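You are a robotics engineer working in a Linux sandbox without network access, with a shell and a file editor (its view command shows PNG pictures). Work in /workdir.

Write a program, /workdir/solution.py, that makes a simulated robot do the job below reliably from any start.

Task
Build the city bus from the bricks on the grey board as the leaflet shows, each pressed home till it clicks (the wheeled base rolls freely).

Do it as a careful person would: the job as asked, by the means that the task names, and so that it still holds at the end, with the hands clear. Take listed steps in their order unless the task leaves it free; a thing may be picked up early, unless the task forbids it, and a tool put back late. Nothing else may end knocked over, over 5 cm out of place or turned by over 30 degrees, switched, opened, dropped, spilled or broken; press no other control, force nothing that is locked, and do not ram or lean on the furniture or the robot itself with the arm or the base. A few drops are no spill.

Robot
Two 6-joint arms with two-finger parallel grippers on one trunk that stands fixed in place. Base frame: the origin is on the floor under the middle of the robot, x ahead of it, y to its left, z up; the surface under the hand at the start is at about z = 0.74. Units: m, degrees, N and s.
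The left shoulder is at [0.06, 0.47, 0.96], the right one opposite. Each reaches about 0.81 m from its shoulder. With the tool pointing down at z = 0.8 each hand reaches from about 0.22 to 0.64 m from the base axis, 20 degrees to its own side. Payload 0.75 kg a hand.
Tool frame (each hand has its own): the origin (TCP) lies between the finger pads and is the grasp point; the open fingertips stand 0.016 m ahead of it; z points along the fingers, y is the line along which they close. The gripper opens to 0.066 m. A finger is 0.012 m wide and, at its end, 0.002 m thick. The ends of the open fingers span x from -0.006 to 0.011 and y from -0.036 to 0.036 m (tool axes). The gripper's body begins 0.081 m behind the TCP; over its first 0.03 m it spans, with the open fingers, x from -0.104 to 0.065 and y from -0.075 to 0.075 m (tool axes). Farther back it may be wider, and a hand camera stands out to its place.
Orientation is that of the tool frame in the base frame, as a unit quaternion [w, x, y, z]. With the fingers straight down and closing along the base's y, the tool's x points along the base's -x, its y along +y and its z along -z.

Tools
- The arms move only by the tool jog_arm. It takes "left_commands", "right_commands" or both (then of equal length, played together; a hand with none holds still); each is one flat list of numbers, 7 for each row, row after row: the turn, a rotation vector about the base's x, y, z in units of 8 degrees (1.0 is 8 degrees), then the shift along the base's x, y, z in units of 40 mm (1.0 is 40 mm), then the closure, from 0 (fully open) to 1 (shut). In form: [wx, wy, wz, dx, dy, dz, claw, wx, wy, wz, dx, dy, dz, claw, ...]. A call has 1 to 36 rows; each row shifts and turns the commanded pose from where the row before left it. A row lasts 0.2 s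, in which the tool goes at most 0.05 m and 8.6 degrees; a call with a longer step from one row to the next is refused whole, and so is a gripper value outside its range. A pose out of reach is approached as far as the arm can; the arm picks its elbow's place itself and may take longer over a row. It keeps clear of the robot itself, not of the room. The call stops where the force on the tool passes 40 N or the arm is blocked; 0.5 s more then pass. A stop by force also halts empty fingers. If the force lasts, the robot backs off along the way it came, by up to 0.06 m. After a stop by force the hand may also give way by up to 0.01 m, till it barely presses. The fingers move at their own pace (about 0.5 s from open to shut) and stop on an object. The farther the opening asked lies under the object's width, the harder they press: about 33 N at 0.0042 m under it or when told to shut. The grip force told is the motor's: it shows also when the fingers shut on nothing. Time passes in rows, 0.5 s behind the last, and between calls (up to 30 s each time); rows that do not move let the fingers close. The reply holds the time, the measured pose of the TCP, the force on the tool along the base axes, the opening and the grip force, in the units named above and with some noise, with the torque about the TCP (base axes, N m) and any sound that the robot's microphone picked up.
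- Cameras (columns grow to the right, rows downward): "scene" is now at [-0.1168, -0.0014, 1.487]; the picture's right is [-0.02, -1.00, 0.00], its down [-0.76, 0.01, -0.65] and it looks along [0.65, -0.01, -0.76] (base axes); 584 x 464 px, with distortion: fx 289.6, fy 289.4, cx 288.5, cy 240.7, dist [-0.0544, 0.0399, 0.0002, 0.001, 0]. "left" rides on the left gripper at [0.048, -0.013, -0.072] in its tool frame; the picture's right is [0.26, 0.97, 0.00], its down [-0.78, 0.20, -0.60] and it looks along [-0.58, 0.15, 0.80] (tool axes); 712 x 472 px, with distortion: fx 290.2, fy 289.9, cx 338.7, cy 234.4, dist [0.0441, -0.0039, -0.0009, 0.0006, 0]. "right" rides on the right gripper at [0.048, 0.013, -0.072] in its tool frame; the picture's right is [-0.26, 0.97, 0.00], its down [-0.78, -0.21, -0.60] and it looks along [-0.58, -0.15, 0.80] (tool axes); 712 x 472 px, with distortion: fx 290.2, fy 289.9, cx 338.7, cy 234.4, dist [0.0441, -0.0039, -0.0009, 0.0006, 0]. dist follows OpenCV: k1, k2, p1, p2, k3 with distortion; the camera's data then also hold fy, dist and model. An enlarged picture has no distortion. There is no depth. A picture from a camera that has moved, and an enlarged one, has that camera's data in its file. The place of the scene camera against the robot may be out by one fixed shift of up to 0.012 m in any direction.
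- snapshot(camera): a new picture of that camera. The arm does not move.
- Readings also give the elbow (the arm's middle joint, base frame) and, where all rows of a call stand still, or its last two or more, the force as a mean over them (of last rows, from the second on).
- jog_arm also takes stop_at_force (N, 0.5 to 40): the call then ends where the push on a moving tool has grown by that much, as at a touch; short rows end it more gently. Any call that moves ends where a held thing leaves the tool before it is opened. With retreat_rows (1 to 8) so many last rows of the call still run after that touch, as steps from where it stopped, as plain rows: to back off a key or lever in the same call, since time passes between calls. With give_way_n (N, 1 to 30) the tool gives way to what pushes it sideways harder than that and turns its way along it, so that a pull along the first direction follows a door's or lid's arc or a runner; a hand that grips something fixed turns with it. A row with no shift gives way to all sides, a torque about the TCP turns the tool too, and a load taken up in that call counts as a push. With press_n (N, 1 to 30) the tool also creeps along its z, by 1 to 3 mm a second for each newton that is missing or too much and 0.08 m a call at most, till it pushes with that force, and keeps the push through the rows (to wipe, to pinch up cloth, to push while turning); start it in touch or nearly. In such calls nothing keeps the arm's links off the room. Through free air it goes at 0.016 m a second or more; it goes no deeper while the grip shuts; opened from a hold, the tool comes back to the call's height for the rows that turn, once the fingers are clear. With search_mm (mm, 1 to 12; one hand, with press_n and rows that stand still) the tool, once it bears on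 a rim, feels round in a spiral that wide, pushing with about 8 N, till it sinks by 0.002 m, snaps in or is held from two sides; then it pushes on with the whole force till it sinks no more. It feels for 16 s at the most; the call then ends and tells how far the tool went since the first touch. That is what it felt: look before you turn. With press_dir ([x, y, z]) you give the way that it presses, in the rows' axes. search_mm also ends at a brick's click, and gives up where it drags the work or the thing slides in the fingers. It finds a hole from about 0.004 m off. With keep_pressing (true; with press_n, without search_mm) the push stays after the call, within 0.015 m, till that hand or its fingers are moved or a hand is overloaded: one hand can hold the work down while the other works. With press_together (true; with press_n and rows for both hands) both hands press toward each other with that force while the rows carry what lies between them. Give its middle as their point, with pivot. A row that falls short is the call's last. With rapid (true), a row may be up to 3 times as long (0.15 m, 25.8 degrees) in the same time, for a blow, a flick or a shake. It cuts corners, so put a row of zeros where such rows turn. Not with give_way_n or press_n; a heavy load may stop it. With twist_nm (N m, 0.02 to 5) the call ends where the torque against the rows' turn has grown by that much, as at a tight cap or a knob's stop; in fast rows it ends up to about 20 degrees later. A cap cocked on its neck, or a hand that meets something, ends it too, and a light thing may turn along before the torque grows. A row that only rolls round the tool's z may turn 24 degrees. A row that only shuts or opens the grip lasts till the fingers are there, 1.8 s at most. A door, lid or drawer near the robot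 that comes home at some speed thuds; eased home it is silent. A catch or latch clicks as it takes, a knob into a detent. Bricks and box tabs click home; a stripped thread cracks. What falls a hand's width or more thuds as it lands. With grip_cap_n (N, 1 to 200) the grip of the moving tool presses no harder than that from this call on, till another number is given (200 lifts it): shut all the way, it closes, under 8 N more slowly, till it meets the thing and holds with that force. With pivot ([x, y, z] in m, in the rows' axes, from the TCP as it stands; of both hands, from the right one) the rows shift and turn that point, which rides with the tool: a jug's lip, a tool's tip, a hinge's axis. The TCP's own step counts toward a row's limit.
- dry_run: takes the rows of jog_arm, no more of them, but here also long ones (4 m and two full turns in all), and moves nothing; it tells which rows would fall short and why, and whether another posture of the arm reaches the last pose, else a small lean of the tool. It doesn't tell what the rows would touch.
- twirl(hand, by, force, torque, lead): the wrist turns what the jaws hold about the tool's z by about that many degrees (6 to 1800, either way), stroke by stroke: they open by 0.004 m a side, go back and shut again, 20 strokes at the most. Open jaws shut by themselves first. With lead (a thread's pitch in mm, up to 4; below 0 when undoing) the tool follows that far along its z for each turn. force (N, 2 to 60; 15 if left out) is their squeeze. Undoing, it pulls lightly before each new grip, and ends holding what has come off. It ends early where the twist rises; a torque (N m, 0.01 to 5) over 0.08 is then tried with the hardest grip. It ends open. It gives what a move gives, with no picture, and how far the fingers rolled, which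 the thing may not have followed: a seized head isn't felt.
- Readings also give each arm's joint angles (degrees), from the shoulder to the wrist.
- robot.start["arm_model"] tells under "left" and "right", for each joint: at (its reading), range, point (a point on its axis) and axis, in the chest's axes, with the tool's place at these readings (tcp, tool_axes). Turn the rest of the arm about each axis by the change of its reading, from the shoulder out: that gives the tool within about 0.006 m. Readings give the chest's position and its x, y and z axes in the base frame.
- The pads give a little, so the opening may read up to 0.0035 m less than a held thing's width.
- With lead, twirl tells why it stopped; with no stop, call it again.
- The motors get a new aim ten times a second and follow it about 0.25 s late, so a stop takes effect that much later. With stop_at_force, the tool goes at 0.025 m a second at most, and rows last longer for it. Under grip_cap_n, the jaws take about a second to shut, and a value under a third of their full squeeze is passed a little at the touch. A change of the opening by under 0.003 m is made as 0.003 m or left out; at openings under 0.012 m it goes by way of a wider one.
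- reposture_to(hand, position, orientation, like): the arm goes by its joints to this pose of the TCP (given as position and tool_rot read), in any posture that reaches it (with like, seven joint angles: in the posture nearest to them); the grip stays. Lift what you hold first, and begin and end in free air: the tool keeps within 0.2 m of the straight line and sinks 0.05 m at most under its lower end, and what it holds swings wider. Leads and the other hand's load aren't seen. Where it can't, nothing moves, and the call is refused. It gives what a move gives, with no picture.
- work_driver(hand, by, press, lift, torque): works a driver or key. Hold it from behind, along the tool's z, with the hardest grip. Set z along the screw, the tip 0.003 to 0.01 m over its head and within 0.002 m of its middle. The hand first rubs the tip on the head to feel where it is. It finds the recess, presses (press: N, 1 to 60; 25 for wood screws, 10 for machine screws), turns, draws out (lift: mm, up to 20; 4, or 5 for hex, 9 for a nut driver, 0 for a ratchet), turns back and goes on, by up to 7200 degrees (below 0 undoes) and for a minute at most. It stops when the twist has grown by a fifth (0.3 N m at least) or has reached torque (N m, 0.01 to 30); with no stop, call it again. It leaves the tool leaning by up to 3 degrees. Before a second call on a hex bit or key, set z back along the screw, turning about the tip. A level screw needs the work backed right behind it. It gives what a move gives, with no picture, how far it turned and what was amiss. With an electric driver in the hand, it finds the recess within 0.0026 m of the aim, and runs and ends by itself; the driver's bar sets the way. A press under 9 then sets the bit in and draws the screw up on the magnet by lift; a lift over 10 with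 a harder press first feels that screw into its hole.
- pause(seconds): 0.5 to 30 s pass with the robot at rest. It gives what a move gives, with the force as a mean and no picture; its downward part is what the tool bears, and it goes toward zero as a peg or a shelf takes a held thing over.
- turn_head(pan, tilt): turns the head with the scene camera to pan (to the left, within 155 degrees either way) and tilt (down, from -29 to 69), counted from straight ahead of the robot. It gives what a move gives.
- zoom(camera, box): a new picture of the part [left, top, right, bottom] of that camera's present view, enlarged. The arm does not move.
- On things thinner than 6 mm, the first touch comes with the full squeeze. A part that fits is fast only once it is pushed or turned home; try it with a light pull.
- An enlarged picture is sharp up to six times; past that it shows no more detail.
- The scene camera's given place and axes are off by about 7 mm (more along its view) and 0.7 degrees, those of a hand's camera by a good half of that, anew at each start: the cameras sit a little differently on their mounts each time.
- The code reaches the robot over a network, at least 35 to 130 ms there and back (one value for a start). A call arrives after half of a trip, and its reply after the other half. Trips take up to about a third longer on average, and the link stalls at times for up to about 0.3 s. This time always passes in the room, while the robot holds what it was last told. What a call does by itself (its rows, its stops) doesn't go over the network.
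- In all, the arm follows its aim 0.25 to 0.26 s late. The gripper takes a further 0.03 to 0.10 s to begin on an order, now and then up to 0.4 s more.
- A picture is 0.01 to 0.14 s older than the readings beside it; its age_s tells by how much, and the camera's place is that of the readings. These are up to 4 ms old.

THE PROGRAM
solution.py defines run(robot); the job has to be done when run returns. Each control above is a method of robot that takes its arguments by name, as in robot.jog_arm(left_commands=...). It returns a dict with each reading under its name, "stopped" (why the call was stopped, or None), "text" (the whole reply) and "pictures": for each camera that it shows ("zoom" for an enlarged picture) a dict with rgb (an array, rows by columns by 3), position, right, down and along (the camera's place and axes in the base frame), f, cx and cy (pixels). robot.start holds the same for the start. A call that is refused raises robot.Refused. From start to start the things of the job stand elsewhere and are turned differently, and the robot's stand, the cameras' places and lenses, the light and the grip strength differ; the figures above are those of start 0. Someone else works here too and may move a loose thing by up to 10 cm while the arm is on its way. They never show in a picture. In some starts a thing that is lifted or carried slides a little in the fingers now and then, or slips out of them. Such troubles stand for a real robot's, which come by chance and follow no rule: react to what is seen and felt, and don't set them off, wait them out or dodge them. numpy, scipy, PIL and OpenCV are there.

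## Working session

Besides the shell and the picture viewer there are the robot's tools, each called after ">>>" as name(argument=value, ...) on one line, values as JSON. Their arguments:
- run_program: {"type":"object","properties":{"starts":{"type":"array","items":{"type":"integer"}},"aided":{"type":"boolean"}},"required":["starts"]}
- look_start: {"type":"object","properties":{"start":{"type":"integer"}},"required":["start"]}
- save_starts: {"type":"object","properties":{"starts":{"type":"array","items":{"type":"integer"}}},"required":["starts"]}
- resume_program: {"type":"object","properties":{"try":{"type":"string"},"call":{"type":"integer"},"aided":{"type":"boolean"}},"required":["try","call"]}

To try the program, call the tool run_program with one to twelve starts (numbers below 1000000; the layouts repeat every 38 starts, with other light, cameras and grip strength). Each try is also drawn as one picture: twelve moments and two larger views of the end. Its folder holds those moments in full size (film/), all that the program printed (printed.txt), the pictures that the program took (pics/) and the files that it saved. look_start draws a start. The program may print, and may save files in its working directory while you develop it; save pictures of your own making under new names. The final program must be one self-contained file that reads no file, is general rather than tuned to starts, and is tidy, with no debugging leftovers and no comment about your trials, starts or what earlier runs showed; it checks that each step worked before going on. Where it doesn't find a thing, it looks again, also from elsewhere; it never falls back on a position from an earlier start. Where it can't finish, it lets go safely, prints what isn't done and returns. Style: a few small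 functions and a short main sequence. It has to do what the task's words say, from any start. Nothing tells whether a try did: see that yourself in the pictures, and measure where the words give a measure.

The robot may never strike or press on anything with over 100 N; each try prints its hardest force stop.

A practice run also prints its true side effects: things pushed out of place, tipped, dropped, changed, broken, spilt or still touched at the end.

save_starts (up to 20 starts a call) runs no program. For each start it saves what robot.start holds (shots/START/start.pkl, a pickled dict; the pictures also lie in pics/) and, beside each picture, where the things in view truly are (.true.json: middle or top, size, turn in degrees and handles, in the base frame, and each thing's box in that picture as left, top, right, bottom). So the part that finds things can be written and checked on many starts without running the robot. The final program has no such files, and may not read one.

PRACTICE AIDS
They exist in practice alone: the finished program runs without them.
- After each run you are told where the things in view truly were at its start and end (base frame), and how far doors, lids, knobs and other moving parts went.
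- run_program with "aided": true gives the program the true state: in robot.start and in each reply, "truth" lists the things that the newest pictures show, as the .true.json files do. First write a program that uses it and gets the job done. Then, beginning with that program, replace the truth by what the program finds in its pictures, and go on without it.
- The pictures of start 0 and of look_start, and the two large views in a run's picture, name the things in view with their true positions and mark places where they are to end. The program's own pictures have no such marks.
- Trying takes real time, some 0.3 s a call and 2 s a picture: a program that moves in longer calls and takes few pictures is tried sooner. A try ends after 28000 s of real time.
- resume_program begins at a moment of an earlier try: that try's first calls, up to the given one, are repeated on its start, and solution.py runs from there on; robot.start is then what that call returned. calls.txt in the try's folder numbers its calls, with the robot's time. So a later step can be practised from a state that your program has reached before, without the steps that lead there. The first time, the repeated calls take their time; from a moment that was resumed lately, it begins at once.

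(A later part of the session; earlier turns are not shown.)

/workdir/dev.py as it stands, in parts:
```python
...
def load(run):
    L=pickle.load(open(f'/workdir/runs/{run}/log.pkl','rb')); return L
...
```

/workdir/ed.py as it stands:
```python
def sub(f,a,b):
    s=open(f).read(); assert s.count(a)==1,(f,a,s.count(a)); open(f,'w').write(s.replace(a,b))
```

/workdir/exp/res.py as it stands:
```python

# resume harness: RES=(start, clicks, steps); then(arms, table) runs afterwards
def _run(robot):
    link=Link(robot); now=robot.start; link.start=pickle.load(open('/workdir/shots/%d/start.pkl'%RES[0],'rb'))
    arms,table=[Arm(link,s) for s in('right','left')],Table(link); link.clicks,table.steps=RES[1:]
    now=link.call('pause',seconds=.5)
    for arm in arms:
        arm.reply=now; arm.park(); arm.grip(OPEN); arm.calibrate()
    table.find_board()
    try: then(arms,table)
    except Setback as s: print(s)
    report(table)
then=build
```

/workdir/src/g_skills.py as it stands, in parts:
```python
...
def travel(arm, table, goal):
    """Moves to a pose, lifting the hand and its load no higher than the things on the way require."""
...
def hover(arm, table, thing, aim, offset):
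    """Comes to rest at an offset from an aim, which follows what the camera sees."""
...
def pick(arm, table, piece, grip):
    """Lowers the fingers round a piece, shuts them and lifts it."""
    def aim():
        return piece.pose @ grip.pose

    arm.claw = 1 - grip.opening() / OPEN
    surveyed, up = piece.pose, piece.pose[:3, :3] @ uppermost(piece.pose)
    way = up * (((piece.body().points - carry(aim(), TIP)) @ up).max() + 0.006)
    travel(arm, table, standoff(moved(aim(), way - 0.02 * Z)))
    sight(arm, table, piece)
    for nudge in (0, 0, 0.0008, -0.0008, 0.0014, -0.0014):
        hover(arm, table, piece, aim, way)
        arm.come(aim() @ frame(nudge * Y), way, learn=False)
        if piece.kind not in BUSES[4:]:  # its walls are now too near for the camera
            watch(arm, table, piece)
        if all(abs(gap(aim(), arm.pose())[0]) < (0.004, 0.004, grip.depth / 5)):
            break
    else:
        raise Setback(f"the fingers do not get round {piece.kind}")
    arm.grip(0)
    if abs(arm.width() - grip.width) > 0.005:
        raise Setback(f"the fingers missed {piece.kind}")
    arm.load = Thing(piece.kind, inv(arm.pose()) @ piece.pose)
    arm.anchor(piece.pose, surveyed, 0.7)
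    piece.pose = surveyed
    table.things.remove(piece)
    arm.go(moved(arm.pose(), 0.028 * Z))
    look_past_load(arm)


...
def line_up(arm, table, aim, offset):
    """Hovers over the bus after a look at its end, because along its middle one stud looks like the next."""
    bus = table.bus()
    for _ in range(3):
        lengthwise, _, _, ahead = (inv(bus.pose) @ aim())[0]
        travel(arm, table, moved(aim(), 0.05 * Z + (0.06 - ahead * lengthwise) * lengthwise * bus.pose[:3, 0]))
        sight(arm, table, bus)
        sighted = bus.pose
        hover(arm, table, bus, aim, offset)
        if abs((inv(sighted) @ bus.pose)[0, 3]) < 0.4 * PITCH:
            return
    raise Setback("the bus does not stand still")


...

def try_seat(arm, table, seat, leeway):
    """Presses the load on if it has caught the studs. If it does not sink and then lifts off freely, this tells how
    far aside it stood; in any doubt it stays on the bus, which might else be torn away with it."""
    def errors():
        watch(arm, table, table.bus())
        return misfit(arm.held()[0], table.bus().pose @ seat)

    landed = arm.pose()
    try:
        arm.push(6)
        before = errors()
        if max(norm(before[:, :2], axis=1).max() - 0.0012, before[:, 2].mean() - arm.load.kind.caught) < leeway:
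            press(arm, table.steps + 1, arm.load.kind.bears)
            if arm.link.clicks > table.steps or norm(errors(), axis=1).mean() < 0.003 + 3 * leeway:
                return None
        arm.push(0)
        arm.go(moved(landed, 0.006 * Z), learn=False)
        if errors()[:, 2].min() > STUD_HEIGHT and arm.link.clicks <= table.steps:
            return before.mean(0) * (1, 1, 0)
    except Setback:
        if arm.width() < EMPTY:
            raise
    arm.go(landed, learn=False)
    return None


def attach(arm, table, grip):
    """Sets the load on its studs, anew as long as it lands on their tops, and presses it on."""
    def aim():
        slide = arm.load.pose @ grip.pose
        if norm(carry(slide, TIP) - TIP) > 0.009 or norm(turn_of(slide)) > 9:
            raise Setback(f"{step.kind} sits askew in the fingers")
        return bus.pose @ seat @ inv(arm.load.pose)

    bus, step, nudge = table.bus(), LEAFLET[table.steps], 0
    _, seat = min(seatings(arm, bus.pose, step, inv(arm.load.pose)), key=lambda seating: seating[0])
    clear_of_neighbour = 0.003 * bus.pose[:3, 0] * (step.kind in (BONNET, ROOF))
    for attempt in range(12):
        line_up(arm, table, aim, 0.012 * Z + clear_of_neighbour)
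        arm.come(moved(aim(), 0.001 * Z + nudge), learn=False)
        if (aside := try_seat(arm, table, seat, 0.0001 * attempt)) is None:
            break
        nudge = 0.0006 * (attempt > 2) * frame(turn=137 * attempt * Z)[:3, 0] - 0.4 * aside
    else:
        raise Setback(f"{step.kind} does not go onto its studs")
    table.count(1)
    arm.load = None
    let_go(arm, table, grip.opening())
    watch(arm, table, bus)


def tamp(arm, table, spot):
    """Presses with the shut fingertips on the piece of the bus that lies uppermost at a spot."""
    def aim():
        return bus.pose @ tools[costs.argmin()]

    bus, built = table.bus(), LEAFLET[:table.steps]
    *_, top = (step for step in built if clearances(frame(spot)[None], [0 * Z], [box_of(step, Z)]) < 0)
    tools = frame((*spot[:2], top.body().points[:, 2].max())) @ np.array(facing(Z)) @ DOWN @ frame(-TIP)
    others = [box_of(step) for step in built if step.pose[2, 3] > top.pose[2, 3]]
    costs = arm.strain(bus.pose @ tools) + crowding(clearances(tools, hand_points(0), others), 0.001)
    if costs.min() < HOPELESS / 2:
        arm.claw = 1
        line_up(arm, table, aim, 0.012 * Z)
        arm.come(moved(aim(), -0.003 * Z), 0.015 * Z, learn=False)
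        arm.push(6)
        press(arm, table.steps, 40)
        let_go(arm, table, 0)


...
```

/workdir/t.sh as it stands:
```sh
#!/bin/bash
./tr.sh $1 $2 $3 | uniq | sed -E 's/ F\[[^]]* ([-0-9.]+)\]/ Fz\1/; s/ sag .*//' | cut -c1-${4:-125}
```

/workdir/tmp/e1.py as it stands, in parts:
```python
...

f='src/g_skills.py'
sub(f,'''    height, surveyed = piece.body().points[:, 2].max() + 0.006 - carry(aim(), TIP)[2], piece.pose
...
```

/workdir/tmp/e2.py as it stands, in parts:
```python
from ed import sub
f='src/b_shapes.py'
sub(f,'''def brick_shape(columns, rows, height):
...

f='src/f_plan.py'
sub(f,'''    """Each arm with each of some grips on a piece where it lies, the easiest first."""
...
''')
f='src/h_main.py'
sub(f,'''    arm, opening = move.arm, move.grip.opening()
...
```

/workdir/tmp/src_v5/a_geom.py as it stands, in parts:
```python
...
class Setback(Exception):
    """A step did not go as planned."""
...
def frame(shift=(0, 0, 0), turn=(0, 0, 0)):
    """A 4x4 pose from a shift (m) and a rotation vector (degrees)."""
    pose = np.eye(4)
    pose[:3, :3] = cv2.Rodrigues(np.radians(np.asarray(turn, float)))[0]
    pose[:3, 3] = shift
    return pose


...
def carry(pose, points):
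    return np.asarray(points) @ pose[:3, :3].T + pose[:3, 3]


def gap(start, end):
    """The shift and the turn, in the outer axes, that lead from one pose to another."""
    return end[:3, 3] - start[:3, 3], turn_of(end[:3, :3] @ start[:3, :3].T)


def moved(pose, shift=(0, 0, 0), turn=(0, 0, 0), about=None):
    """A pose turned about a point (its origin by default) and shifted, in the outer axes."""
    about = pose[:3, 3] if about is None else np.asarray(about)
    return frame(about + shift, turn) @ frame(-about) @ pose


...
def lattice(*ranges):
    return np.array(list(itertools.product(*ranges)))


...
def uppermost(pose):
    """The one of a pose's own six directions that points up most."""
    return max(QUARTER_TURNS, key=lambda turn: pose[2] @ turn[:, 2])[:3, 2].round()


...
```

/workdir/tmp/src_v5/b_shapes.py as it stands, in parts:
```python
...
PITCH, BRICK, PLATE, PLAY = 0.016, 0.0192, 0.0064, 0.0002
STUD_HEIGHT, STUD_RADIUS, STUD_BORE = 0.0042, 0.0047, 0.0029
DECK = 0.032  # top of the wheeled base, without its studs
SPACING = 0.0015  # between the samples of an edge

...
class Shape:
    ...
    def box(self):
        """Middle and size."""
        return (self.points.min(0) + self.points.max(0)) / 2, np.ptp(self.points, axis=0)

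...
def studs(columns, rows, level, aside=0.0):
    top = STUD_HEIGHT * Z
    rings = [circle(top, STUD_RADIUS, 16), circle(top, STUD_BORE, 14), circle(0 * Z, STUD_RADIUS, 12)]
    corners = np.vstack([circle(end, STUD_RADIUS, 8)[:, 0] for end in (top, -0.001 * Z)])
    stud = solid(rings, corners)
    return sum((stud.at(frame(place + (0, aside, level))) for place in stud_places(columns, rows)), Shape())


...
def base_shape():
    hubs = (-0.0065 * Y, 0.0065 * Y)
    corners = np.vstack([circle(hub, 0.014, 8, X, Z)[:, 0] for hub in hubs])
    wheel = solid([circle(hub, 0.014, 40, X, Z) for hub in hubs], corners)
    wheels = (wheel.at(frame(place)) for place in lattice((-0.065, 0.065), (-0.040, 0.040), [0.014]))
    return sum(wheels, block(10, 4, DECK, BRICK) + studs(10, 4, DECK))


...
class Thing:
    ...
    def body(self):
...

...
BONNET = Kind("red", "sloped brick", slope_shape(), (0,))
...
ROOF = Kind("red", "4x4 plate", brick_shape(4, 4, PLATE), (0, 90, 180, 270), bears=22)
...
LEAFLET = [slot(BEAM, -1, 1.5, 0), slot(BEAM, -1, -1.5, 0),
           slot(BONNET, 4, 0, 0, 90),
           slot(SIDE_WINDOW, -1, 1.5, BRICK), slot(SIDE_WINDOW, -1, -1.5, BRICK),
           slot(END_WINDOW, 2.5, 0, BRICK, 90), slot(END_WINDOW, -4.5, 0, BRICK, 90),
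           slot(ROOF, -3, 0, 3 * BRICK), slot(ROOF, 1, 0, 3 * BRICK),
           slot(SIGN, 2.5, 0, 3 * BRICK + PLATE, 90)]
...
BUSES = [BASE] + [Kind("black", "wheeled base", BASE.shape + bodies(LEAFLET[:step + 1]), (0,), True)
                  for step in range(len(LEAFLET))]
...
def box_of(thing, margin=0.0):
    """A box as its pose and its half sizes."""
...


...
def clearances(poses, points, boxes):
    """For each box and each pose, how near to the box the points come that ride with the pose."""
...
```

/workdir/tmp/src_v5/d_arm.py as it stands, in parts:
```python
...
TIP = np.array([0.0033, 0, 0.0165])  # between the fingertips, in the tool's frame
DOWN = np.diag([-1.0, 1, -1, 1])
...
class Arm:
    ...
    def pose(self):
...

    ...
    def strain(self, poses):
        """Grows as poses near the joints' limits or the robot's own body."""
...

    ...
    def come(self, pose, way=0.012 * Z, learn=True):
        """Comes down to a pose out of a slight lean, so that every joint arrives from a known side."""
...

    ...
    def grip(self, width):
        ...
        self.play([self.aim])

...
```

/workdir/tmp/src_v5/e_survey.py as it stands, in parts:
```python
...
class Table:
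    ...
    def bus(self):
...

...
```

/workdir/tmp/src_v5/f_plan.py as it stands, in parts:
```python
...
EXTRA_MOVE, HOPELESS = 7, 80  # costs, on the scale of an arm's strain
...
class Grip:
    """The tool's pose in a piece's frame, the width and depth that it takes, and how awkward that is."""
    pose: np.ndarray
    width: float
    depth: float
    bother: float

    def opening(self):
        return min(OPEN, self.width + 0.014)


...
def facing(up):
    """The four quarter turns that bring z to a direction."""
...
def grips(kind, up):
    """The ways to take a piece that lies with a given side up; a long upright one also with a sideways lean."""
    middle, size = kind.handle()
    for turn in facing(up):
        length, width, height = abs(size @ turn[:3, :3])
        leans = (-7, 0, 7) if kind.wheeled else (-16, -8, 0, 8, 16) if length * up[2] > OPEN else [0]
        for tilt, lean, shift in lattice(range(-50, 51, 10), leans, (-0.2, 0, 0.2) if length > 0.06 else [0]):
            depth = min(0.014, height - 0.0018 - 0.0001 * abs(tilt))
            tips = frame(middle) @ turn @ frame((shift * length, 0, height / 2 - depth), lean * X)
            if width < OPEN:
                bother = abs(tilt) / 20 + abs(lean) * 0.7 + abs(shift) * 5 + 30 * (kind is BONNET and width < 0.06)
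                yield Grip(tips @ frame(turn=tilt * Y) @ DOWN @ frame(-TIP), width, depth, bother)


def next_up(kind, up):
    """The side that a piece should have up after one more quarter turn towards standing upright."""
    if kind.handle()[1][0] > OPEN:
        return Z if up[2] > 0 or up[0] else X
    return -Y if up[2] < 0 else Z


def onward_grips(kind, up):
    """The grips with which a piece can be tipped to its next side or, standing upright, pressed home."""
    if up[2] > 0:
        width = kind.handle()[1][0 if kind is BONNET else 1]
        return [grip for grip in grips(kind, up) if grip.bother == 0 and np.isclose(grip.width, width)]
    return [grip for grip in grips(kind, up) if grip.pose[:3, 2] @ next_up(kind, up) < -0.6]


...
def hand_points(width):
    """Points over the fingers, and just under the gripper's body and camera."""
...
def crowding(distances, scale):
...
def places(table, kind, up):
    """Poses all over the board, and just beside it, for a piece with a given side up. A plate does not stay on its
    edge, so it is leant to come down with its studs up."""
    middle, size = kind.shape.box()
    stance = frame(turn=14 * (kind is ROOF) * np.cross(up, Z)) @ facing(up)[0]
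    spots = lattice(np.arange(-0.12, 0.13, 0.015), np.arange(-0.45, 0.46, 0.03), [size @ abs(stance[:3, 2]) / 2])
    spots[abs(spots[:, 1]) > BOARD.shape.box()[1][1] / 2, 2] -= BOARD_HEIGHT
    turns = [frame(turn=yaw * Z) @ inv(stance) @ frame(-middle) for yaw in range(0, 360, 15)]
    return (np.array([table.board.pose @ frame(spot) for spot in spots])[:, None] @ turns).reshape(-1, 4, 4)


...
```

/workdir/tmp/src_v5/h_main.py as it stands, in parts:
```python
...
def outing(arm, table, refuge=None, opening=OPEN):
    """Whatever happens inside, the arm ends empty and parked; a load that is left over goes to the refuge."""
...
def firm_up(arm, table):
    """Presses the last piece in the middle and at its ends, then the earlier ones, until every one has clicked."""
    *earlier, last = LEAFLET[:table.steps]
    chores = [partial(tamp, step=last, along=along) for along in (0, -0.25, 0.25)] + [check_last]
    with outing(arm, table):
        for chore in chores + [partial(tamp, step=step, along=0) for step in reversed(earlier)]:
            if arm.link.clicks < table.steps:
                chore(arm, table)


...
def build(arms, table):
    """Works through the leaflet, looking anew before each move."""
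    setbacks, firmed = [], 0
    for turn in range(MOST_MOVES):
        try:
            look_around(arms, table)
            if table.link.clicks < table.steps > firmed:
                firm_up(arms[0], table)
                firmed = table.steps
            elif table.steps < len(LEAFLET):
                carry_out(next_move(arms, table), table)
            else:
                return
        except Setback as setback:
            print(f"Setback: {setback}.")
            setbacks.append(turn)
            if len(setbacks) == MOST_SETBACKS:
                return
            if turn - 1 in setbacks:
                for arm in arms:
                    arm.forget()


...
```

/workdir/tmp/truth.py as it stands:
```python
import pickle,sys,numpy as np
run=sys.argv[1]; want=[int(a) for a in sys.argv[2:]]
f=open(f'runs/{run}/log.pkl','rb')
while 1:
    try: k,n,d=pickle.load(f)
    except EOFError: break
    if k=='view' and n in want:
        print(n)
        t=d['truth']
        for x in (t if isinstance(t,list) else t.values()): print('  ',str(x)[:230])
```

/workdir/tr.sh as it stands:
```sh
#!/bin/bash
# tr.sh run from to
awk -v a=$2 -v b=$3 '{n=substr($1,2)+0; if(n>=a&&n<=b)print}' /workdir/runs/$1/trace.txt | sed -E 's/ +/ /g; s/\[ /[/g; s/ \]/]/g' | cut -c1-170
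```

>>> resume_program(try="024_start20", call=885, aided=true)

```text
start 20: the program ran to its end; ended at 2087 s after 138 calls; force stops 5, the hardest at 41 N; side effects: none; picture: runs/025_start20/film.png
truly, at the start (base frame, m): black wheeled base middle [0.634, -0.265, 0.764], turned 103.0 degrees; blue one-by-eight brick middle [0.362, -0.231, 0.752], turned 95.0 degrees; blue one-by-eight brick middle [0.47, 0.239, 0.758], turned 21.0 degrees; red two-by-four sloped brick middle [0.458, -0.138, 0.758], turned 179.0 degrees; yellow one-by-four window frame middle [0.523, -0.317, 0.767], turned -90.0 degrees; yellow one-by-four window frame middle [0.625, 0.201, 0.767], turned -173.0 degrees; white one-by-four window frame middle [0.637, 0.271, 0.767], turned 117.0 degrees; white one-by-four window frame middle [0.577, 0.45, 0.761], turned 82.0 degrees; red four-by-four building plate middle [0.524, 0.332, 0.751], turned 51.0 degrees; red four-by-four building plate middle [0.4, -0.359, 0.75], turned 52.0 degrees; yellow one-by-two brick middle [0.398, 0.426, 0.755], turned 100.0 degrees; building board middle [0.535, 0.03, 0.743], turned -90.0 degrees; toy wheel middle [0.58, -0.21, 0.76], turned to -0.0 degrees (shut 0.0, open 360.0); toy wheel middle [0.659, -0.193, 0.76], turned to -0.0 degrees (shut 0.0, open 360.0); toy wheel middle [0.609, -0.337, 0.76], turned to -0.0 degrees (shut 0.0, open 360.0)
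truly, at the end (base frame, m): black wheeled base middle [0.525, -0.221, 0.764], turned 120.0 degrees; blue one-by-eight brick middle [0.513, -0.247, 0.79], turned -60.0 degrees; blue one-by-eight brick middle [0.554, -0.223, 0.79], turned 120.0 degrees; red two-by-four sloped brick middle [0.493, -0.166, 0.79], turned 120.0 degrees; yellow one-by-four window frame middle [0.513, -0.247, 0.819], turned 120.0 degrees; yellow one-by-four window frame middle [0.555, -0.223, 0.819], turned -60.0 degrees; white one-by-four window frame middle [0.505, -0.187, 0.819], turned -150.0 degrees; white one-by-four window frame middle [0.562, -0.283, 0.819], turned -149.0 degrees; red four-by-four building plate middle [0.524, 0.332, 0.751], turned 51.0 degrees; red four-by-four building plate middle [0.549, -0.263, 0.843], turned 121.0 degrees; yellow one-by-two brick middle [0.398, 0.426, 0.755], turned 100.0 degrees; toy wheel middle [0.524, -0.298, 0.76], turned to -47.0 degrees (shut 0.0, open 360.0); toy wheel middle [0.458, -0.186, 0.76], turned to -24.3 degrees (shut 0.0, open 360.0)
truly, parts that move: toy wheel turns from 0 (shut) to 360 (open) degrees: -0 at the start, -0 to 1.5 on the way, 1.5 at the end; toy wheel turns from 0 (shut) to 360 (open) degrees: -0 at the start, -1.1 to -0 on the way, -1.1 at the end; toy wheel turns from 0 (shut) to 360 (open) degrees: -0 at the start, -0.3 to -0 on the way, -0.3 at the end; toy wheel turns from 0 (shut) to 360 (open) degrees: -0 at the start, -0.3 to -0 on the way, -0.3 at the end; toy wheel turns from 0 (shut) to 360 (open) degrees: -0.3 at the start, -0.3 to -0.3 on the way, -0.3 at the end; toy wheel turns from 0 (shut) to 360 (open) degrees: 0.9 at the start, 0.9 to 0.9 on the way, 0.9 at the end; toy wheel turns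 from 0 (shut) to 360 (open) degrees: -0.4 at the start, -0.4 to -0.4 on the way, -0.4 at the end; toy wheel turns from 0 (shut) to 360 (open) degrees: 0.9 at the start, 0.9 to 0.9 on the way, 0.9 at the end
Not done: the red 4x4 plate is not on the bus; the yellow 1x2 brick is not on the bus; 2 of the pieces on the bus did not click home.
calls 138 real 1718 cpu 72
```

```bash
cd /workdir; grep -E 'SPOT|TR |push|misfit|!!|GO' runs/025_start20/trace.txt | sed -E 's/stopped in.*one//; s/  +/ /g; s/ w[0-9.]+$//' | cut -c1-130 | head -90
```

```text
[17] SPOT (-0.032, -0.024, 0)
[18] GO [-1.1 -1. -2. ] [-0.1 0.1 -0. ] F[-20.2 0.1 -1.9]
[26] GO [ 1.8 -2.5 3.2] [ 0.2 -0.5 -0. ] F[10.4 0.3 10.9]
[27] push 6 [-0.5 -0.2 -0.2] F[ 1.8 -0.8 10.2]
[28] push 12 [-0.3 -0.2 -0.1] F[-4.6 0.4 15.9]
[29] push 17 [ 0.1 -0.3 -0.1] F[11.5 0.2 21.4]
[30] push 22 [ 0.1 -0.4 -0.2] F[ 8.2 -0.3 25.9]
[31] push 26 [ 0.2 -0.8 -0.1] F[ 6. 0.2 28.4]
[32] push 30 [ 0.2 -0.3 -0.2] F[15.3 0.3 35.1]
[33] !! jog_arm click, pop
[34] push 0 [-0.5 0.3 0.2] F[ 2. 0.3 -0.2]
[37] misfit 1.1 [ 0.4 -0.9 2.7] [-3. -0.3 -0.2]
[37] TR [('yellow', 1, [0.797, 0.84]), ('yellow', 1, [0.797, 0.84]), ('white ', 1, [0.797, 0.841]), ('red fo', 4, [0.836, 0.851]),
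[37] SPOT (-0.032, 0.024, 0)
[38] GO [0.7 0.1 2.1] [ 0.3 -0.6 -0.1] F[17.3 0.2 -0.6]
[44] GO [-0.1 -0.2 2.3] [ 0. -0.2 0. ] F[2.6 0.1 5. ]
[45] push 6 [-1.4 -0. -3.2] F[12. -0.3 9.8]
[46] push 12 [ 0. 0. -0.2] F[ 4.7 0.5 14.4]
[47] push 17 [ 0. 0.1 -0.1] F[-7.6 0.2 18.1]
[48] push 22 [-0. 0.2 -0.2] F[ 3.4 0.2 23.7]
[49] push 26 [-0. -0.1 -0.3] F[ 9.5 0.1 27.9]
[50] push 30 [ 0.1 0. -0.2] F[11.2 -0.3 32.8]
[51] push 33 [-0. -0.1 -0.1] F[ 3.6 0.3 33.1]
[52] !! jog_arm 
[53] push 0 [ 2.1 -0.6 0.9] F[13.2 0. -0.6]
[56] misfit 0.6 [-0.1 0.1 1.7] [-3.6 -0.1 0.5]
[56] TR [('yellow', 1, [0.797, 0.84]), ('yellow', 1, [0.797, 0.84]), ('white ', 1, [0.797, 0.841]), ('red fo', 4, [0.836, 0.851]),
[56] SPOT (0, -0.024, 0)
[57] GO [-0.5 -0.5 -0.1] [ 0.3 0.6 -0.1] F[-19.8 0.8 -3.1]
[65] GO [-0.4 -0.7 0.4] [ 0.1 -0.3 -0. ] F[ 5.5 -0.1 7.5]
[66] push 6 [ 0.2 -0.8 -0.2] F[ 3.9 0.6 11.5]
[67] push 12 [-0.2 -0.5 -0.1] F[11.5 0.6 18.6]
[68] push 17 [-0.2 -0.5 0. ] F[10.2 -0.3 21.9]
[69] push 22 [-0. -0.2 -0.2] F[ 1.7 1.4 24.9]
[70] push 26 [ 0.3 -0.3 0. ] F[15.9 0.4 30.3]
[71] push 30 [ 0.1 -0. -0.1] F[13. 0.5 35.1]
[72] !! jog_arm 
[73] push 0 [ 1.1 0.1 -0.5] F[16.9 0.4 1.7]
[76] misfit 1.1 [-0.7 0.4 -0. ] [-3.8 -0.4 0.3]
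[76] TR [('yellow', 1, [0.797, 0.84]), ('yellow', 1, [0.797, 0.84]), ('white ', 1, [0.797, 0.841]), ('red fo', 4, [0.836, 0.851]),
[76] SPOT (-0.048, 0, 0)
[78] GO [ 1.5 -1.7 3.9] [-0.4 0.5 0. ] F[11.2 0. -3.3]
[88] GO [ 1.3 -0.6 3.5] [-0.1 -0.2 -0.2] F[-1.9 0. 6.3]
[89] push 6 [-0.2 -0.1 -0.3] F[-7.4 0.4 6.8]
[90] push 12 [-1.6 0.1 -4.4] F[-9.2 0.9 9.9]
[91] push 0 [-0.1 -0.1 0.4] F[-3.4 -1. -1.9]
[94] misfit 1.1 [-0.6 -0.6 -1. ] [-4. 0.1 -0. ]
[94] TR [('yellow', 1, [0.797, 0.84]), ('yellow', 1, [0.797, 0.84]), ('white ', 1, [0.797, 0.841]), ('red fo', 4, [0.836, 0.851]),
[94] SPOT (-0.032, -0.024, 0)
[96] GO [ 1.6 -1.3 1.1] [ 0.3 -0.8 -0.3] F[-20. -0.3 -3. ]
[102] GO [ 2.2 -0.3 3.2] [ 0.3 -0.3 -0.3] F[ 3.2 -0.6 5.4]
[103] push 6 [ 0.1 -0. -0.5] F[5.5 0.6 8.8]
[104] push 12 [0.2 0. 0.1] F[ 8.1 -0.7 14.1]
[105] push 17 [ 0. 0. -0.1] F[-9. 0.4 16.8]
[106] push 22 [ 0.1 0. -0.2] F[12.8 1.3 24.3]
[107] push 26 [-0.1 0. -0.1] F[-13.4 0.5 22.9]
[108] push 30 [-0.1 0.6 -0.3] F[ 2.1 0.7 29.6]
[109] push 33 [ 0. -0.1 -0.1] F[-3. -0.1 31.7]
[110] !! jog_arm 
[111] push 0 [-0.8 0.4 1.4] F[ 2.5 -0.3 -1.5]
[114] misfit 1.5 [-1. -0.2 0.1] [-3.3 -0.7 -0.6]
[114] TR [('yellow', 1, [0.797, 0.84]), ('yellow', 1, [0.797, 0.84]), ('white ', 1, [0.797, 0.841]), ('red fo', 4, [0.836, 0.851])
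[114] SPOT (-0.06, 0, 0)
[115] GO [ 0.5 -1.9 3.7] [-0.6 -0.1 -0.1] F[21.4 0.7 0.6]
[121] GO [ 0.9 -2.4 4.5] [-0.1 -0.3 -0.1] F[ 5. -0.2 10.5]
[122] push 6 [ 0.1 -0. -0.1] F[ 4.7 -0.1 11.7]
[123] push 12 [-0.1 -0.2 -0.2] F[-10.2 -0.5 14.5]
[124] push 17 [ 0.2 -0.2 -0.1] F[ 1.5 0.7 19.1]
[125] push 22 [-0.1 -0.1 -0.2] F[-5.8 -0.4 23.8]
[126] push 26 [-0.1 1. -0.2] F[ 2.9 -0. 28.8]
[127] push 30 [ 0.1 -0. -0.2] F[ 8.4 0.2 34.8]
[128] push 33 [-0. -0.1 0. ] F[ 2.8 0.5 34.4]
[129] !! jog_arm 
[130] push 0 [0.3 1. 0.3] F[ 1. -1. -0.5]
[133] misfit 0.8 [-0.3 0.1 1.2] [-4.5 -0.4 0.3]
[133] TR [('yellow', 1, [0.797, 0.84]), ('yellow', 1, [0.797, 0.84]), ('white ', 1, [0.797, 0.841]), ('red fo', 4, [0.836, 0.851])
[134] push 0 [0.8 0.9 1.7] F[ 7.3 -0.5 0.6]
[137] GO [1. 1.1 5.4] [ 0. -1.8 -0.1] F[10.2 -0.1 0.9]
```

```bash
cd /workdir && python - <<'E'
from ed import sub
sub('src/g_skills.py','''    bus, step, nudge = table.bus(), LEAFLET[table.steps], 0
''','''    bus, step, nudge, clicks = table.bus(), LEAFLET[table.steps], 0, arm.link.clicks
''')
sub('src/g_skills.py','''        line_up(arm, table, aim, 0.012 * Z + clear_of_neighbour)
        arm.come(moved(aim(), 0.001 * Z + nudge), learn=False)
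        if (aside := try_seat(arm, table, seat, 0.0001 * attempt)) is None:
            break
''','''        line_up(arm, table, aim, 0.012 * Z + clear_of_neighbour)
        if arm.link.clicks < clicks:
            raise Setback(f"a piece has popped loose under {step.kind}")
        arm.come(moved(aim(), 0.001 * Z + nudge), learn=False)
        if (aside := try_seat(arm, table, seat, 0.0001 * attempt, clicks)) is None:
            break
''')
sub('src/g_skills.py','''def try_seat(arm, table, seat, leeway):
    """Presses the load on if it has caught the studs. If it does not sink and then lifts off freely, this tells how
    far aside it stood; in any doubt it stays on the bus, which might else be torn away with it."""
''','''def try_seat(arm, table, seat, leeway, clicks):
    """Presses the load on if it has caught the studs and nothing has popped. If it does not sink and then lifts off
    freely, this tells how far aside it stood; in any doubt it stays on the bus, which might else be torn away."""
''')
sub('src/g_skills.py','''        if max(norm(before[:, :2], axis=1).max() - 0.0012, before[:, 2].mean() - arm.load.kind.caught) < leeway:
''','''        excess = max(norm(before[:, :2], axis=1).max() - 0.0012, before[:, 2].mean() - arm.load.kind.caught)
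        if excess < leeway and arm.link.clicks >= clicks:
''')
sub('src/g_skills.py','''        sighted = bus.pose
        hover(arm, table, bus, aim, offset)
''','''        sighted = bus.pose
        if norm(gap(arm.pose(), aim())[0][:2]) > 0.03 and not arm.load:
            travel(arm, table, moved(aim(), 0.03 * Z))
        hover(arm, table, bus, aim, offset)
''')
E
grep -h -A1 -E '^\[[0-9]+\]   tamp' runs/02[34]*/trace.txt | grep -c tamp; for r in runs/02[034]_*; do echo $r $(grep -E 'tamp$|check_last$|MOVE step|!!.*(click|pop)' $r/trace.txt | sed -E 's/.*MOVE step ([0-9]+).*/\1/; s/.*tamp$/T/; s/.*check_last/C/; s/.*!!.*pop.*/p/; s/.*!!.*click.*/c/' | uniq -c | awk '{printf "%s%s ", ($1>1&&$2~/T/?$1"x":""), $2}'); done
```

```text
43
runs/020_start1 0 c 1 c 2 c 3 c 4 c 5 c 6 c 7 c 8 T c 9 c
runs/020_start13 0 c 1 c 2 c 3 c 4 c 5 c 6 c 7 c 8 T c 9 c
runs/020_start16 0 c 1 c 2 c 3 c 4 c 5 c 6 c 7 c 8 c 9 c
runs/020_start17 0 c 1 c 2 c 3 c 4 c 5 c 6 c 7 c 8 c 9 c
runs/020_start3 0 c 1 c 2 c 3 c 4 c 5 c 6 c 7 c 8 T c 9 c
runs/020_start5 0 c 1 c 2 c 3 c 4 c 5 c 6 c 7 c 8 T c 9 c
runs/020_start7 0 c 1 c 2 c 3 c 4 c 5 c 6 c 7 c 8 c 9 c
runs/023_start14 0
runs/023_start20 0 c 1 c 2 c 3 c 4 c 5 c 6 c 7 T c
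runs/023_start21 0 T c 1 p 1
runs/023_start23 0
runs/023_start24 0
runs/023_start25 0 c 1 c 2 c 3 c 4 c 5 c 6 c 7 T c 8 T c 9 c
runs/024_start14 0 c 1 c 2 c 3 c 4 c 5 c 6 c 7 c 8 T c 9 c
runs/024_start20 0 c 1 c 2 c 3 c 4 c 5 c 6 c 7 p 3xT C 6xT c p 2xT C 5xT p 3xT C 8xT C 7xT 8 c 8 p
runs/024_start21 0 c 1 c 2 c 3 c 4 c 5 c 6 c 7 T c 8 T c 9 c
runs/024_start23 0 c 1 c 2
runs/024_start24 0 c 1 c 2 c 3 c 4 c 5 c 6 c 7 T c 8 T c 9 c
```

```bash
cd /workdir && python - <<'E'
from ed import sub
sub('src/g_skills.py','''        if norm(gap(arm.pose(), aim())[0][:2]) > 0.03 and not arm.load:
            travel(arm, table, moved(aim(), 0.03 * Z))
''','')
sub('src/g_skills.py','''    """Presses with the shut fingertips on the piece of the bus that lies uppermost at a spot."""
''','''    """Presses with the shut fingertips on the top of the bus over a spot, unless higher pieces are in the way."""
''')
sub('src/g_skills.py','''    bus, built = table.bus(), LEAFLET[:table.steps]
    *_, top = (step for step in built if clearances(frame(spot)[None], [0 * Z], [box_of(step, Z)]) < 0)
    tools = frame((*spot[:2], top.body().points[:, 2].max())) @ np.array(facing(Z)) @ DOWN @ frame(-TIP)
    others = [box_of(step) for step in built if step.pose[2, 3] > top.pose[2, 3]]
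    costs = arm.strain(bus.pose @ tools) + crowding(clearances(tools, hand_points(0), others), 0.001)
    if costs.min() < HOPELESS / 2:
''','''    bus, points = table.bus(), BUSES[table.steps].shape.points
    level = points[norm((points - spot)[:, :2], axis=1) < PITCH / 2, 2].max()
    tools = frame((max(spot[0], -AXLE - 0.003), spot[1], level)) @ np.array(facing(Z)) @ DOWN @ frame(-TIP)
    higher = [box_of(step) for step in LEAFLET[:table.steps] if step.pose[2, 3] > level - PLATE]
    costs = arm.strain(bus.pose @ tools) + crowding(clearances(tools, hand_points(0), higher), 0.001)
    if costs.min() < HOPELESS / 2 and level > points[:, 2].max() - 0.022:
''')
sub('src/b_shapes.py','''DECK = 0.032  # top of the wheeled base, without its studs
''','''DECK, AXLE = 0.032, 0.065  # the top of the wheeled base without its studs, and half the way between its axles
''')
sub('src/b_shapes.py','lattice((-0.065, 0.065), (-0.040, 0.040), [0.014])','lattice((-AXLE, AXLE), (-0.040, 0.040), [0.014])')
sub('src/h_main.py','''    *earlier, last = LEAFLET[:table.steps]
    chores = [partial(tamp, step=last, along=along) for along in (0, -0.25, 0.25)] + [check_last]
    with outing(arm, table):
        for chore in chores + [partial(tamp, step=step, along=0) for step in reversed(earlier)]:
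''','''    def tamps(step, shares):
        length, aside = step.kind.shape.box()[1][0], PITCH / 3 * (step.kind is BONNET)
        return [partial(tamp, spot=carry(step.pose, (share * length, aside, 0))) for share in shares]

    *earlier, last = LEAFLET[:table.steps]
    chores = tamps(last, (0, -0.25, 0.25)) + [check_last]
    with outing(arm, table):
        for chore in itertools.chain(chores, *(tamps(step, (-0.25, 0.25)) for step in reversed(earlier))):
''')
sub('src/h_main.py','''    setbacks, firmed = [], 0
''','''    setbacks, firmed = [], None
''')
sub('src/h_main.py','''            if table.link.clicks < table.steps > firmed:
                firm_up(arms[0], table)
                firmed = table.steps
''','''            if table.link.clicks < table.steps and firmed != (table.link.clicks, table.steps):
                firm_up(arms[0], table)
                firmed = table.link.clicks, table.steps
''')
E
./mv.sh 023_start21 60 240; ./mv.sh 024_start23 250 | head -12; cat tmp/t47.py | head -50
```

```text
[81] 0 R black c69 at [612 -268 745][0 0 87] to [524 -246 746][0 -0 -62] w64 b1
[118] 0 R blue c14 at [355 -274 746][-0 -0 -93] to None w16 b0
[187] SETBACK R arm was stopped: stopped in row 2 (right hand): the force on the tool passed its limit at 43 N
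[200] 1 L blue c32 at [371 290 746][0 0 -111] to [383 -30 746][-0 -0 87] w16 b1
[229] 1 R blue c15 at [380 -32 746][0 -0 -93] to None w16 b0
[284] 2 R red sloped c17 at [424 -146 745][0 -0 -1] to None w64 b0
[302] SETBACK DROP2
[325] ONBUS red sloped [89 0 15][104 103 37]
[325] 2 R red sloped c67 at [483 -192 761][40 -155 -57] to [416 -478 763][-178 -21 -0] w64 b2
[356] 2 R red sloped c72 at [417 -463 755][139 14 6] to [424 -118 769][-144 -108 -0] w64 b0
[385] 2 R red sloped c92 at [414 -112 761][116 87 30] to [424 -118 769][-144 -108 -0] w64 b0
[416] 2 R red sloped c127 at [415 -111 761][116 87 30] to [424 -118 769][-144 -108 -0] w64 b0
[443] 2 R red sloped c45 at [406 -108 772][-97 129 -28] to [413 -466 755][-14 120 -120] w64 b2
[471] 2 R red sloped c240 at [416 -483 755][139 9 4] to [424 -118 769][-144 -108 -0] w64 b0
[502] 2 R red sloped c316 at [415 -113 761][116 87 30] to [424 -118 769][-144 -108 -0] w64 b0
[535] 2 R red sloped c407 at [413 -110 761][116 87 30] to [424 -118 769][-144 -108 -0] w64 b0
[562] 2 R red sloped c46 at [403 -109 774][-97 133 -34] to [413 -466 755][-14 120 -120] w64 b2
# t47.py run:call:steps : offline survey (head) just before a call, and all planner choices
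exec(open('dev.py').read())
def state(run,call,steps):
    R=FakeRun(run); T=Table(Link(R)); fn=f'tmp/st_{run}_{call}.pkl'
    try: b,th=pickle.load(open(fn,'rb')); T.board=Thing(BOARD,b); T.things=[Thing(KINDS[k],p) for k,p in th]; T.steps=steps
    except FileNotFoundError:
        J=sorted(glob.glob(f'runs/{run}/pics/*_zoom.json'),key=lambda j:int(j.split('/')[-1].split('_')[0])); C=[int(l.split()[0]) for l in open(f'runs/{run}/calls.txt') if l.split()[3]=='zoom']
        ok={j.split('/')[-1][:-4] for j,c in zip(J,C) if c<=call}; i=max(k for k,g in enumerate(R.G) if g[0]['file'].split('/')[-1][:-3] in ok)
        T.find_board(); R.use(i); T.steps=steps; T.survey(T.head); pickle.dump((T.board.pose,[(KINDS.index(t.kind),t.pose) for t in T.things]),open(fn,'wb'))
    return [Arm(T.link,h) for h in('right','left')],T
def show(m): return None if m is None else '%s %s c%.0f w%.0f b%.1f -> %s'%(m.arm.side[0],str(m.piece.kind)[4:12],m.cost,m.grip.width*1000,m.grip.bother,None if m.place is None else ((m.place[:2,3]*1000).round(),uppermost(m.place)))
if __name__=='__main__':
  for a in sys.argv[1:]:
    run,c,st=a.split(':'); arms,T=state(run,int(c),int(st)); print(a,'missing',[str(k) for k in T.missing()])
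    P=[t for t in T.things if t.kind is LEAFLET[T.steps].kind]; p=min(P,key=lambda t:t.pose[1,3]); up=uppermost(p.pose)
    print('  shift',show(detour(arms,T,p,up,[T.bus()])),'| flip',show(detour(arms,T,p,next_up(p.kind,up),[T.bus()])) if up[2]<=0 else '')
    print('  site',[show(m) for m in prepare_site(arms,T)],'| next',show(next_move(arms,T)))
```

```bash
cd /workdir && ./t.sh 023_start21 127 200 110 | grep -v '] fit' | head -70
```

```text
[127] grip 0 Fz6. w14.6 22.0
[127] anchor [-16.6 7.3 1.1] [2.1 -0.1 -5.] q [33. -54. 106. -3. 38. -57.]
[128] go [0.7 -0.4 2.9] [0. -0.2 0.1] Fz-8.5 w14.6
[129] attach
[130] GO [-1.4 -0.1 -3.6] [0. 0.3 -0.1] Fz-0.8 w14.6
[131] anchor [-17.6 9.8 1.] [2.4 -0. -3.2] q [32. -32. 47. -2. 76. 90.]
[132] go [-1.4 -1.1 -3.3] [-0.3 0.3 -0.3] Fz4.3 w14.6
[134] go [-1.2 -0.1 -2.3] [0. 0.1 0.1] Fz4.2 w14.6
[136] go [-0.3 -0.6 -2.6] [0.1 -0. -0.1] Fz3.5 w14.6
[138] go [0.5 0.8 -1.3] [-0.1 0.1 0.2] Fz2.2 w14.6
[140] GO [1.5 -1. 3.] [-0.2 -0.3 -0.3] Fz7.6 w14.6
[141] push 6 [-1.1 -0.1 -0.1] Fz7.9 w14.6
[142] misfit 1.7 [1. 0.1 4.3] [-0.4 0.2 -0.6]
[143] push 0 [-0.2 0.5 -0.1] Fz-0.2 w14.6
[144] GO [-2.3 -0.1 -1.2] [0. 0.2 -0.1] Fz-7.6 w14.6
[145] misfit 1.2 [0. -0.9 9.1] [-0.2 0.3 -0.4]
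[146] GO [-2.1 1.3 -2.1] [0.1 0.6 -0.1] Fz-7.6 w14.6
[147] anchor [-18.3 10.3 1.6] [2.4 -0.2 -2.7] q [32. -33. 47. -3. 76. 92.]
[148] go [0.1 -0.1 1.7] [0.2 -0. -0.1] Fz4.4 w14.6
[150] GO [0. -0.5 3.2] [-0.2 -0. -0.1] Fz8.8 w14.6
[151] push 6 [-0.1 -0.3 0.] Fz7.2 w14.6
[152] misfit 1.1 [-0.5 -0.6 4.] [0.1 0.2 -0.3]
[152] press
[153] push 12 [0. 0. -0.1] Fz15.6 w14.6
[154] push 17 [-0. -0.2 -0.1] Fz18.6 w14.6
[155] push 22 [-0.4 0.2 0.1] Fz24.1 w14.6
[156] push 26 [-0.2 0. -1.3] Fz27.7 w15.0
[157] push 30 [0.1 -0.2 -0.7] Fz30.9 w14.6
[158] misfit 1.7 [-0.5 -0.4 3.9] [-2. 0.2 -0.9]
[159] push 0 [-0.1 -0.2 -0.6] Fz0.3 w14.6
[160] GO [-2.3 1.1 -5.2] [0.2 0.4 0.] Fz-8.6 w14.6
[161] misfit 0.2 [-0. -0.1 3.6] [1.3 0.8 -0.]
[162] GO [-0.3 -0.4 -1.7] [-0. 0.2 0.3] Fz1.7 w14.6
[162] let_go
[163] push 0 [0. -0.6 0.] Fz-2.5 w14.6
[164] grip 30 Fz-1.3 w29.6 0.1
[165] go [-1.2 0.4 -2.1] [0.1 0.5 -0.1] Fz-7. w29.6
[166] withdraw
[167] GO [-1.4 0.7 6.3] [-0.1 -1.2 -0.3] Fz1.9 w29.6
[173] survey missing [] clicks 0 steps 1
[173] tamp
[174] GO [-0.4 -1.4 0.4] [-0.1 0. 0.1] Fz-1.9 w0.0
[175] anchor [-15.9 12.2 0.6] [2.5 0.5 -2.1] q [31. -33. 45. -3. 79. 91.]
[176] go [0.5 -0.4 1.9] [-0.5 -0.2 -0.] Fz5.4 w0.0
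[178] go [-0.6 1.3 -0.2] [0.3 0. -0.] Fz3.8 w0.0
[180] GO [2.3 -0.2 4.6] [0.1 -0.5 0.] Fz9.1 w0.0
[181] push 6 [0.3 0.6 -0.4] Fz10.2 w0.0
[181] press
[182] push 12 [0.9 -0.2 -0.5] Fz15.7 w0.0
[183] push 17 [0.4 -0. -0.2] Fz19.6 w0.0
[184] push 22 [-0.8 -0.2 -1.5] Fz25.6 w0.0
[185] push 26 [-0.1 0.6 -0.1] Fz29.1 w0.0
[186] push 30 [-0.4 0.1 -0.2] Fz32. w0.0
[187] !! jog_arm stopped in row 2 (right hand): the force on the tool passed its limit at 43 N (the readings a
[187] SETBACK the right arm was stopped: stopped in row 2 (right hand): the force on the tool passed its limit
[187] let_go
[188] push 0 [0. 0.4 0.1] Fz-2. w0.0
[189] grip 0 Fz-2.7 w0.0 0.1
[190] go [-0. 0.6 0.9] [0.1 -0.1 -0.] Fz-7.4 w0.0
[190] let_go
[191] push 0 [0.6 0.1 0.5] Fz-2.5 w0.0
[192] grip 16 Fz-0.6 w16.0 0.2
[193] go [-0.9 0.7 -0.7] [0.2 -0. -0.2] Fz-7. w16.0
[193] withdraw
[194] GO [0.3 0.9 6.9] [0.4 -0.8 0.1] Fz0. w16.0
[200] survey missing [] clicks 1 steps 1
[200] MOVE step 1 left the blue 1x8 brick cost 32 at [371.7 290.6 746.][0. 0. -111.5] to [383.1 -30. 746.][-0.
[200] pick
```

```bash
cd /workdir && python tmp/truth.py 023_start21 173 200 202 206 208 211 229 | grep -E '^[0-9]|base|blue' | cut -c1-190 | sed -E "s/'size[^]]*\], //"; grep -n 'survey\|!!' runs/023_start21/trace.txt | cut -c1-100 | head -14
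```

```text
173
   {'name': 'black wheeled base', 'centre': [0.537, -0.256, 0.764], 'yaw': -63.0, 'tilt': 0, 'foot_top_z': [0.746, 0.782]}
   {'name': 'blue one-by-eight brick', 'centre': [0.551, -0.231, 0.794], 'yaw': -63.0, 'tilt': 2, 'foot_top_z': [0.781, 0.806]}
   {'name': 'blue one-by-eight brick', 'centre': [0.39, 0.28, 0.758], 'yaw': -112.0, 'tilt': 0, 'foot_top_z': [0.746, 0.769]}
200
   {'name': 'black wheeled base', 'centre': [0.536, -0.254, 0.764], 'yaw': -63.0, 'tilt': 0, 'foot_top_z': [0.746, 0.782]}
   {'name': 'blue one-by-eight brick', 'centre': [0.55, -0.229, 0.79], 'yaw': -63.0, 'tilt': 2, 'foot_top_z': [0.778, 0.802]}
   {'name': 'blue one-by-eight brick', 'centre': [0.39, 0.28, 0.758], 'yaw': -112.0, 'tilt': 0, 'foot_top_z': [0.746, 0.769]}
202
   {'name': 'black wheeled base', 'centre': [0.536, -0.254, 0.764], 'yaw': -63.0, 'tilt': 0, 'foot_top_z': [0.746, 0.782]}
   {'name': 'blue one-by-eight brick', 'centre': [0.55, -0.229, 0.79], 'yaw': -63.0, 'tilt': 2, 'foot_top_z': [0.778, 0.802]}
   {'name': 'blue one-by-eight brick', 'centre': [0.39, 0.28, 0.758], 'yaw': -112.0, 'tilt': 0, 'foot_top_z': [0.746, 0.769]}
206
   {'name': 'black wheeled base', 'centre': [0.536, -0.254, 0.764], 'yaw': -63.0, 'tilt': 0, 'foot_top_z': [0.746, 0.782]}
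   {'name': 'blue one-by-eight brick', 'centre': [0.55, -0.229, 0.79], 'yaw': -63.0, 'tilt': 2, 'foot_top_z': [0.778, 0.802]}
   {'name': 'blue one-by-eight brick', 'centre': [0.39, 0.28, 0.758], 'yaw': -112.0, 'tilt': 0, 'foot_top_z': [0.746, 0.769]}
208
   {'name': 'black wheeled base', 'centre': [0.536, -0.254, 0.764], 'yaw': -63.0, 'tilt': 0, 'foot_top_z': [0.746, 0.782]}
   {'name': 'blue one-by-eight brick', 'centre': [0.55, -0.229, 0.79], 'yaw': -63.0, 'tilt': 2, 'foot_top_z': [0.778, 0.802]}
   {'name': 'blue one-by-eight brick', 'centre': [0.39, 0.28, 0.758], 'yaw': -112.0, 'tilt': 0, 'foot_top_z': [0.746, 0.769]}
211
   {'name': 'black wheeled base', 'centre': [0.536, -0.254, 0.764], 'yaw': -63.0, 'tilt': 0, 'foot_top_z': [0.746, 0.782]}
   {'name': 'blue one-by-eight brick', 'centre': [0.55, -0.229, 0.79], 'yaw': -63.0, 'tilt': 2, 'foot_top_z': [0.778, 0.802]}
   {'name': 'blue one-by-eight brick', 'centre': [0.392, 0.279, 0.789], 'yaw': -112.0, 'tilt': 1, 'foot_top_z': [0.777, 0.801]}
229
   {'name': 'black wheeled base', 'centre': [0.536, -0.254, 0.764], 'yaw': -63.0, 'tilt': 0, 'foot_top_z': [0.746, 0.782]}
   {'name': 'blue one-by-eight brick', 'centre': [0.55, -0.229, 0.79], 'yaw': -63.0, 'tilt': 2, 'foot_top_z': [0.778, 0.802]}
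   {'name': 'blue one-by-eight brick', 'centre': [0.398, -0.043, 0.758], 'yaw': 87.0, 'tilt': 0, 'foot_top_z': [0.746, 0.769]}
36:[22] survey missing [] clicks 0 steps 0
72:[52] survey missing [] clicks 0 steps 0
106:[81] survey missing [] clicks 0 steps 0
147:[118] survey missing [] clicks 0 steps 0
227:[173] survey missing [] clicks 0 steps 1
244:[187]    !! jog_arm stopped in row 2 (right hand): the force on the tool passed its limit at 43 
259:[200] survey missing [] clicks 1 steps 1
271:[209]    !! jog_arm None pop
294:[229] survey missing [] clicks 0 steps 1
331:[258] survey missing [] clicks 0 steps 1
374:[296] survey missing [] clicks 0 steps 1
419:[336] survey missing [] clicks 0 steps 1
470:[382] survey missing [] clicks 0 steps 1
518:[423] survey missing [] clicks 0 steps 1
```

```bash
cd /workdir && python - <<'E'
from ed import sub
f='src/f_plan.py'
sub(f,'''    """The tool's pose in a piece's frame, the width and depth that it takes, and how awkward that is."""
    pose: np.ndarray
''','''    """In a piece's frame, the tool's pose and the side that it comes from; the width and depth that it takes,
    and how awkward that is."""
    pose: np.ndarray
    side: np.ndarray
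''')
sub(f,'@ DOWN @ frame(-TIP), width, depth, bother)','@ DOWN @ frame(-TIP), up, width, depth, bother)')
sub(f,'    return -Y if up[2] < 0 else Z\n','    return Y if up[2] < 0 else Z\n')
sub(f,'''    return [grip for grip in grips(kind, up) if grip.pose[:3, 2] @ next_up(kind, up) < -0.6]
''','''    side = Y if kind is BONNET and up[2] < 0 else up  # upside down, it rests on its slant
    return [grip for grip in grips(kind, side) if grip.pose[:3, 2] @ next_up(kind, up) < -0.6]
''')
sub(f,'''    """Poses all over the board, and just beside it, for a piece with a given side up. A plate does not stay on its
    edge, so it is leant to come down with its studs up."""
    middle, size = kind.shape.box()
    stance = frame(turn=14 * (kind is ROOF) * np.cross(up, Z)) @ facing(up)[0]
''','''    """Poses all over the board, and just beside it, for a piece with a given side up. A plate does not stay on its
    edge nor the sloped brick on its nose, so they are leant to come down with their studs up."""
    middle, size = kind.shape.box()
    stance = frame(turn={ROOF: 14, BONNET: 38 * (up[1] > 0)}.get(kind, 0) * np.cross(up, Z)) @ facing(up)[0]
''')
sub('src/g_skills.py','piece.pose[:3, :3] @ uppermost(piece.pose)\n','piece.pose[:3, :3] @ grip.side\n')
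E
./mk.sh; python tmp/t47.py 024_start23:356:2 024_start23:385:2 024_start23:443:2 024_start23:471:2 024_start23:600:2
```

```text
1546 solution.py
024_start23:356:2 missing []
  shift r red slop c39 w64 b1.5 -> (array([440., -88.]), array([ 0., -0., -1.])) | flip r red slop c35 w64 b0.5 -> (array([ 415., -118.]), array([0., 1., 0.]))
  site [] | next r red slop c35 w64 b0.5 -> (array([ 415., -118.]), array([0., 1., 0.]))
024_start23:385:2 missing []
  shift r red slop c33 w64 b0.0 -> (array([ 424., -118.]), array([ 0., -0., -1.])) | flip r red slop c4106 w64 b2.5 -> (array([ 400., -148.]), array([0., 1., 0.]))
  site [] | next r red slop c54 w64 b0.0 -> (array([ 424., -118.]), array([ 0., -0., -1.]))
024_start23:443:2 missing []
  shift r red slop c33 w64 b0.0 -> (array([ 424., -118.]), array([ 0., -0., -1.])) | flip r red slop c149 w64 b2.5 -> (array([ 400., -148.]), array([0., 1., 0.]))
  site [] | next r red slop c54 w64 b0.0 -> (array([ 424., -118.]), array([ 0., -0., -1.]))
024_start23:471:2 missing []
  shift r red slop c39 w64 b1.5 -> (array([440., -88.]), array([ 0., -0., -1.])) | flip r red slop c35 w64 b0.5 -> (array([ 415., -118.]), array([0., 1., 0.]))
  site [] | next r red slop c35 w64 b0.5 -> (array([ 415., -118.]), array([0., 1., 0.]))
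024_start23:600:2 missing []
  shift r red slop c39 w64 b1.0 -> (array([425., -88.]), array([ 0., -0., -1.])) | flip r red slop c36 w64 b0.5 -> (array([ 415., -118.]), array([0., 1., 0.]))
  site [] | next r red slop c36 w64 b0.5 -> (array([ 415., -118.]), array([0., 1., 0.]))
```

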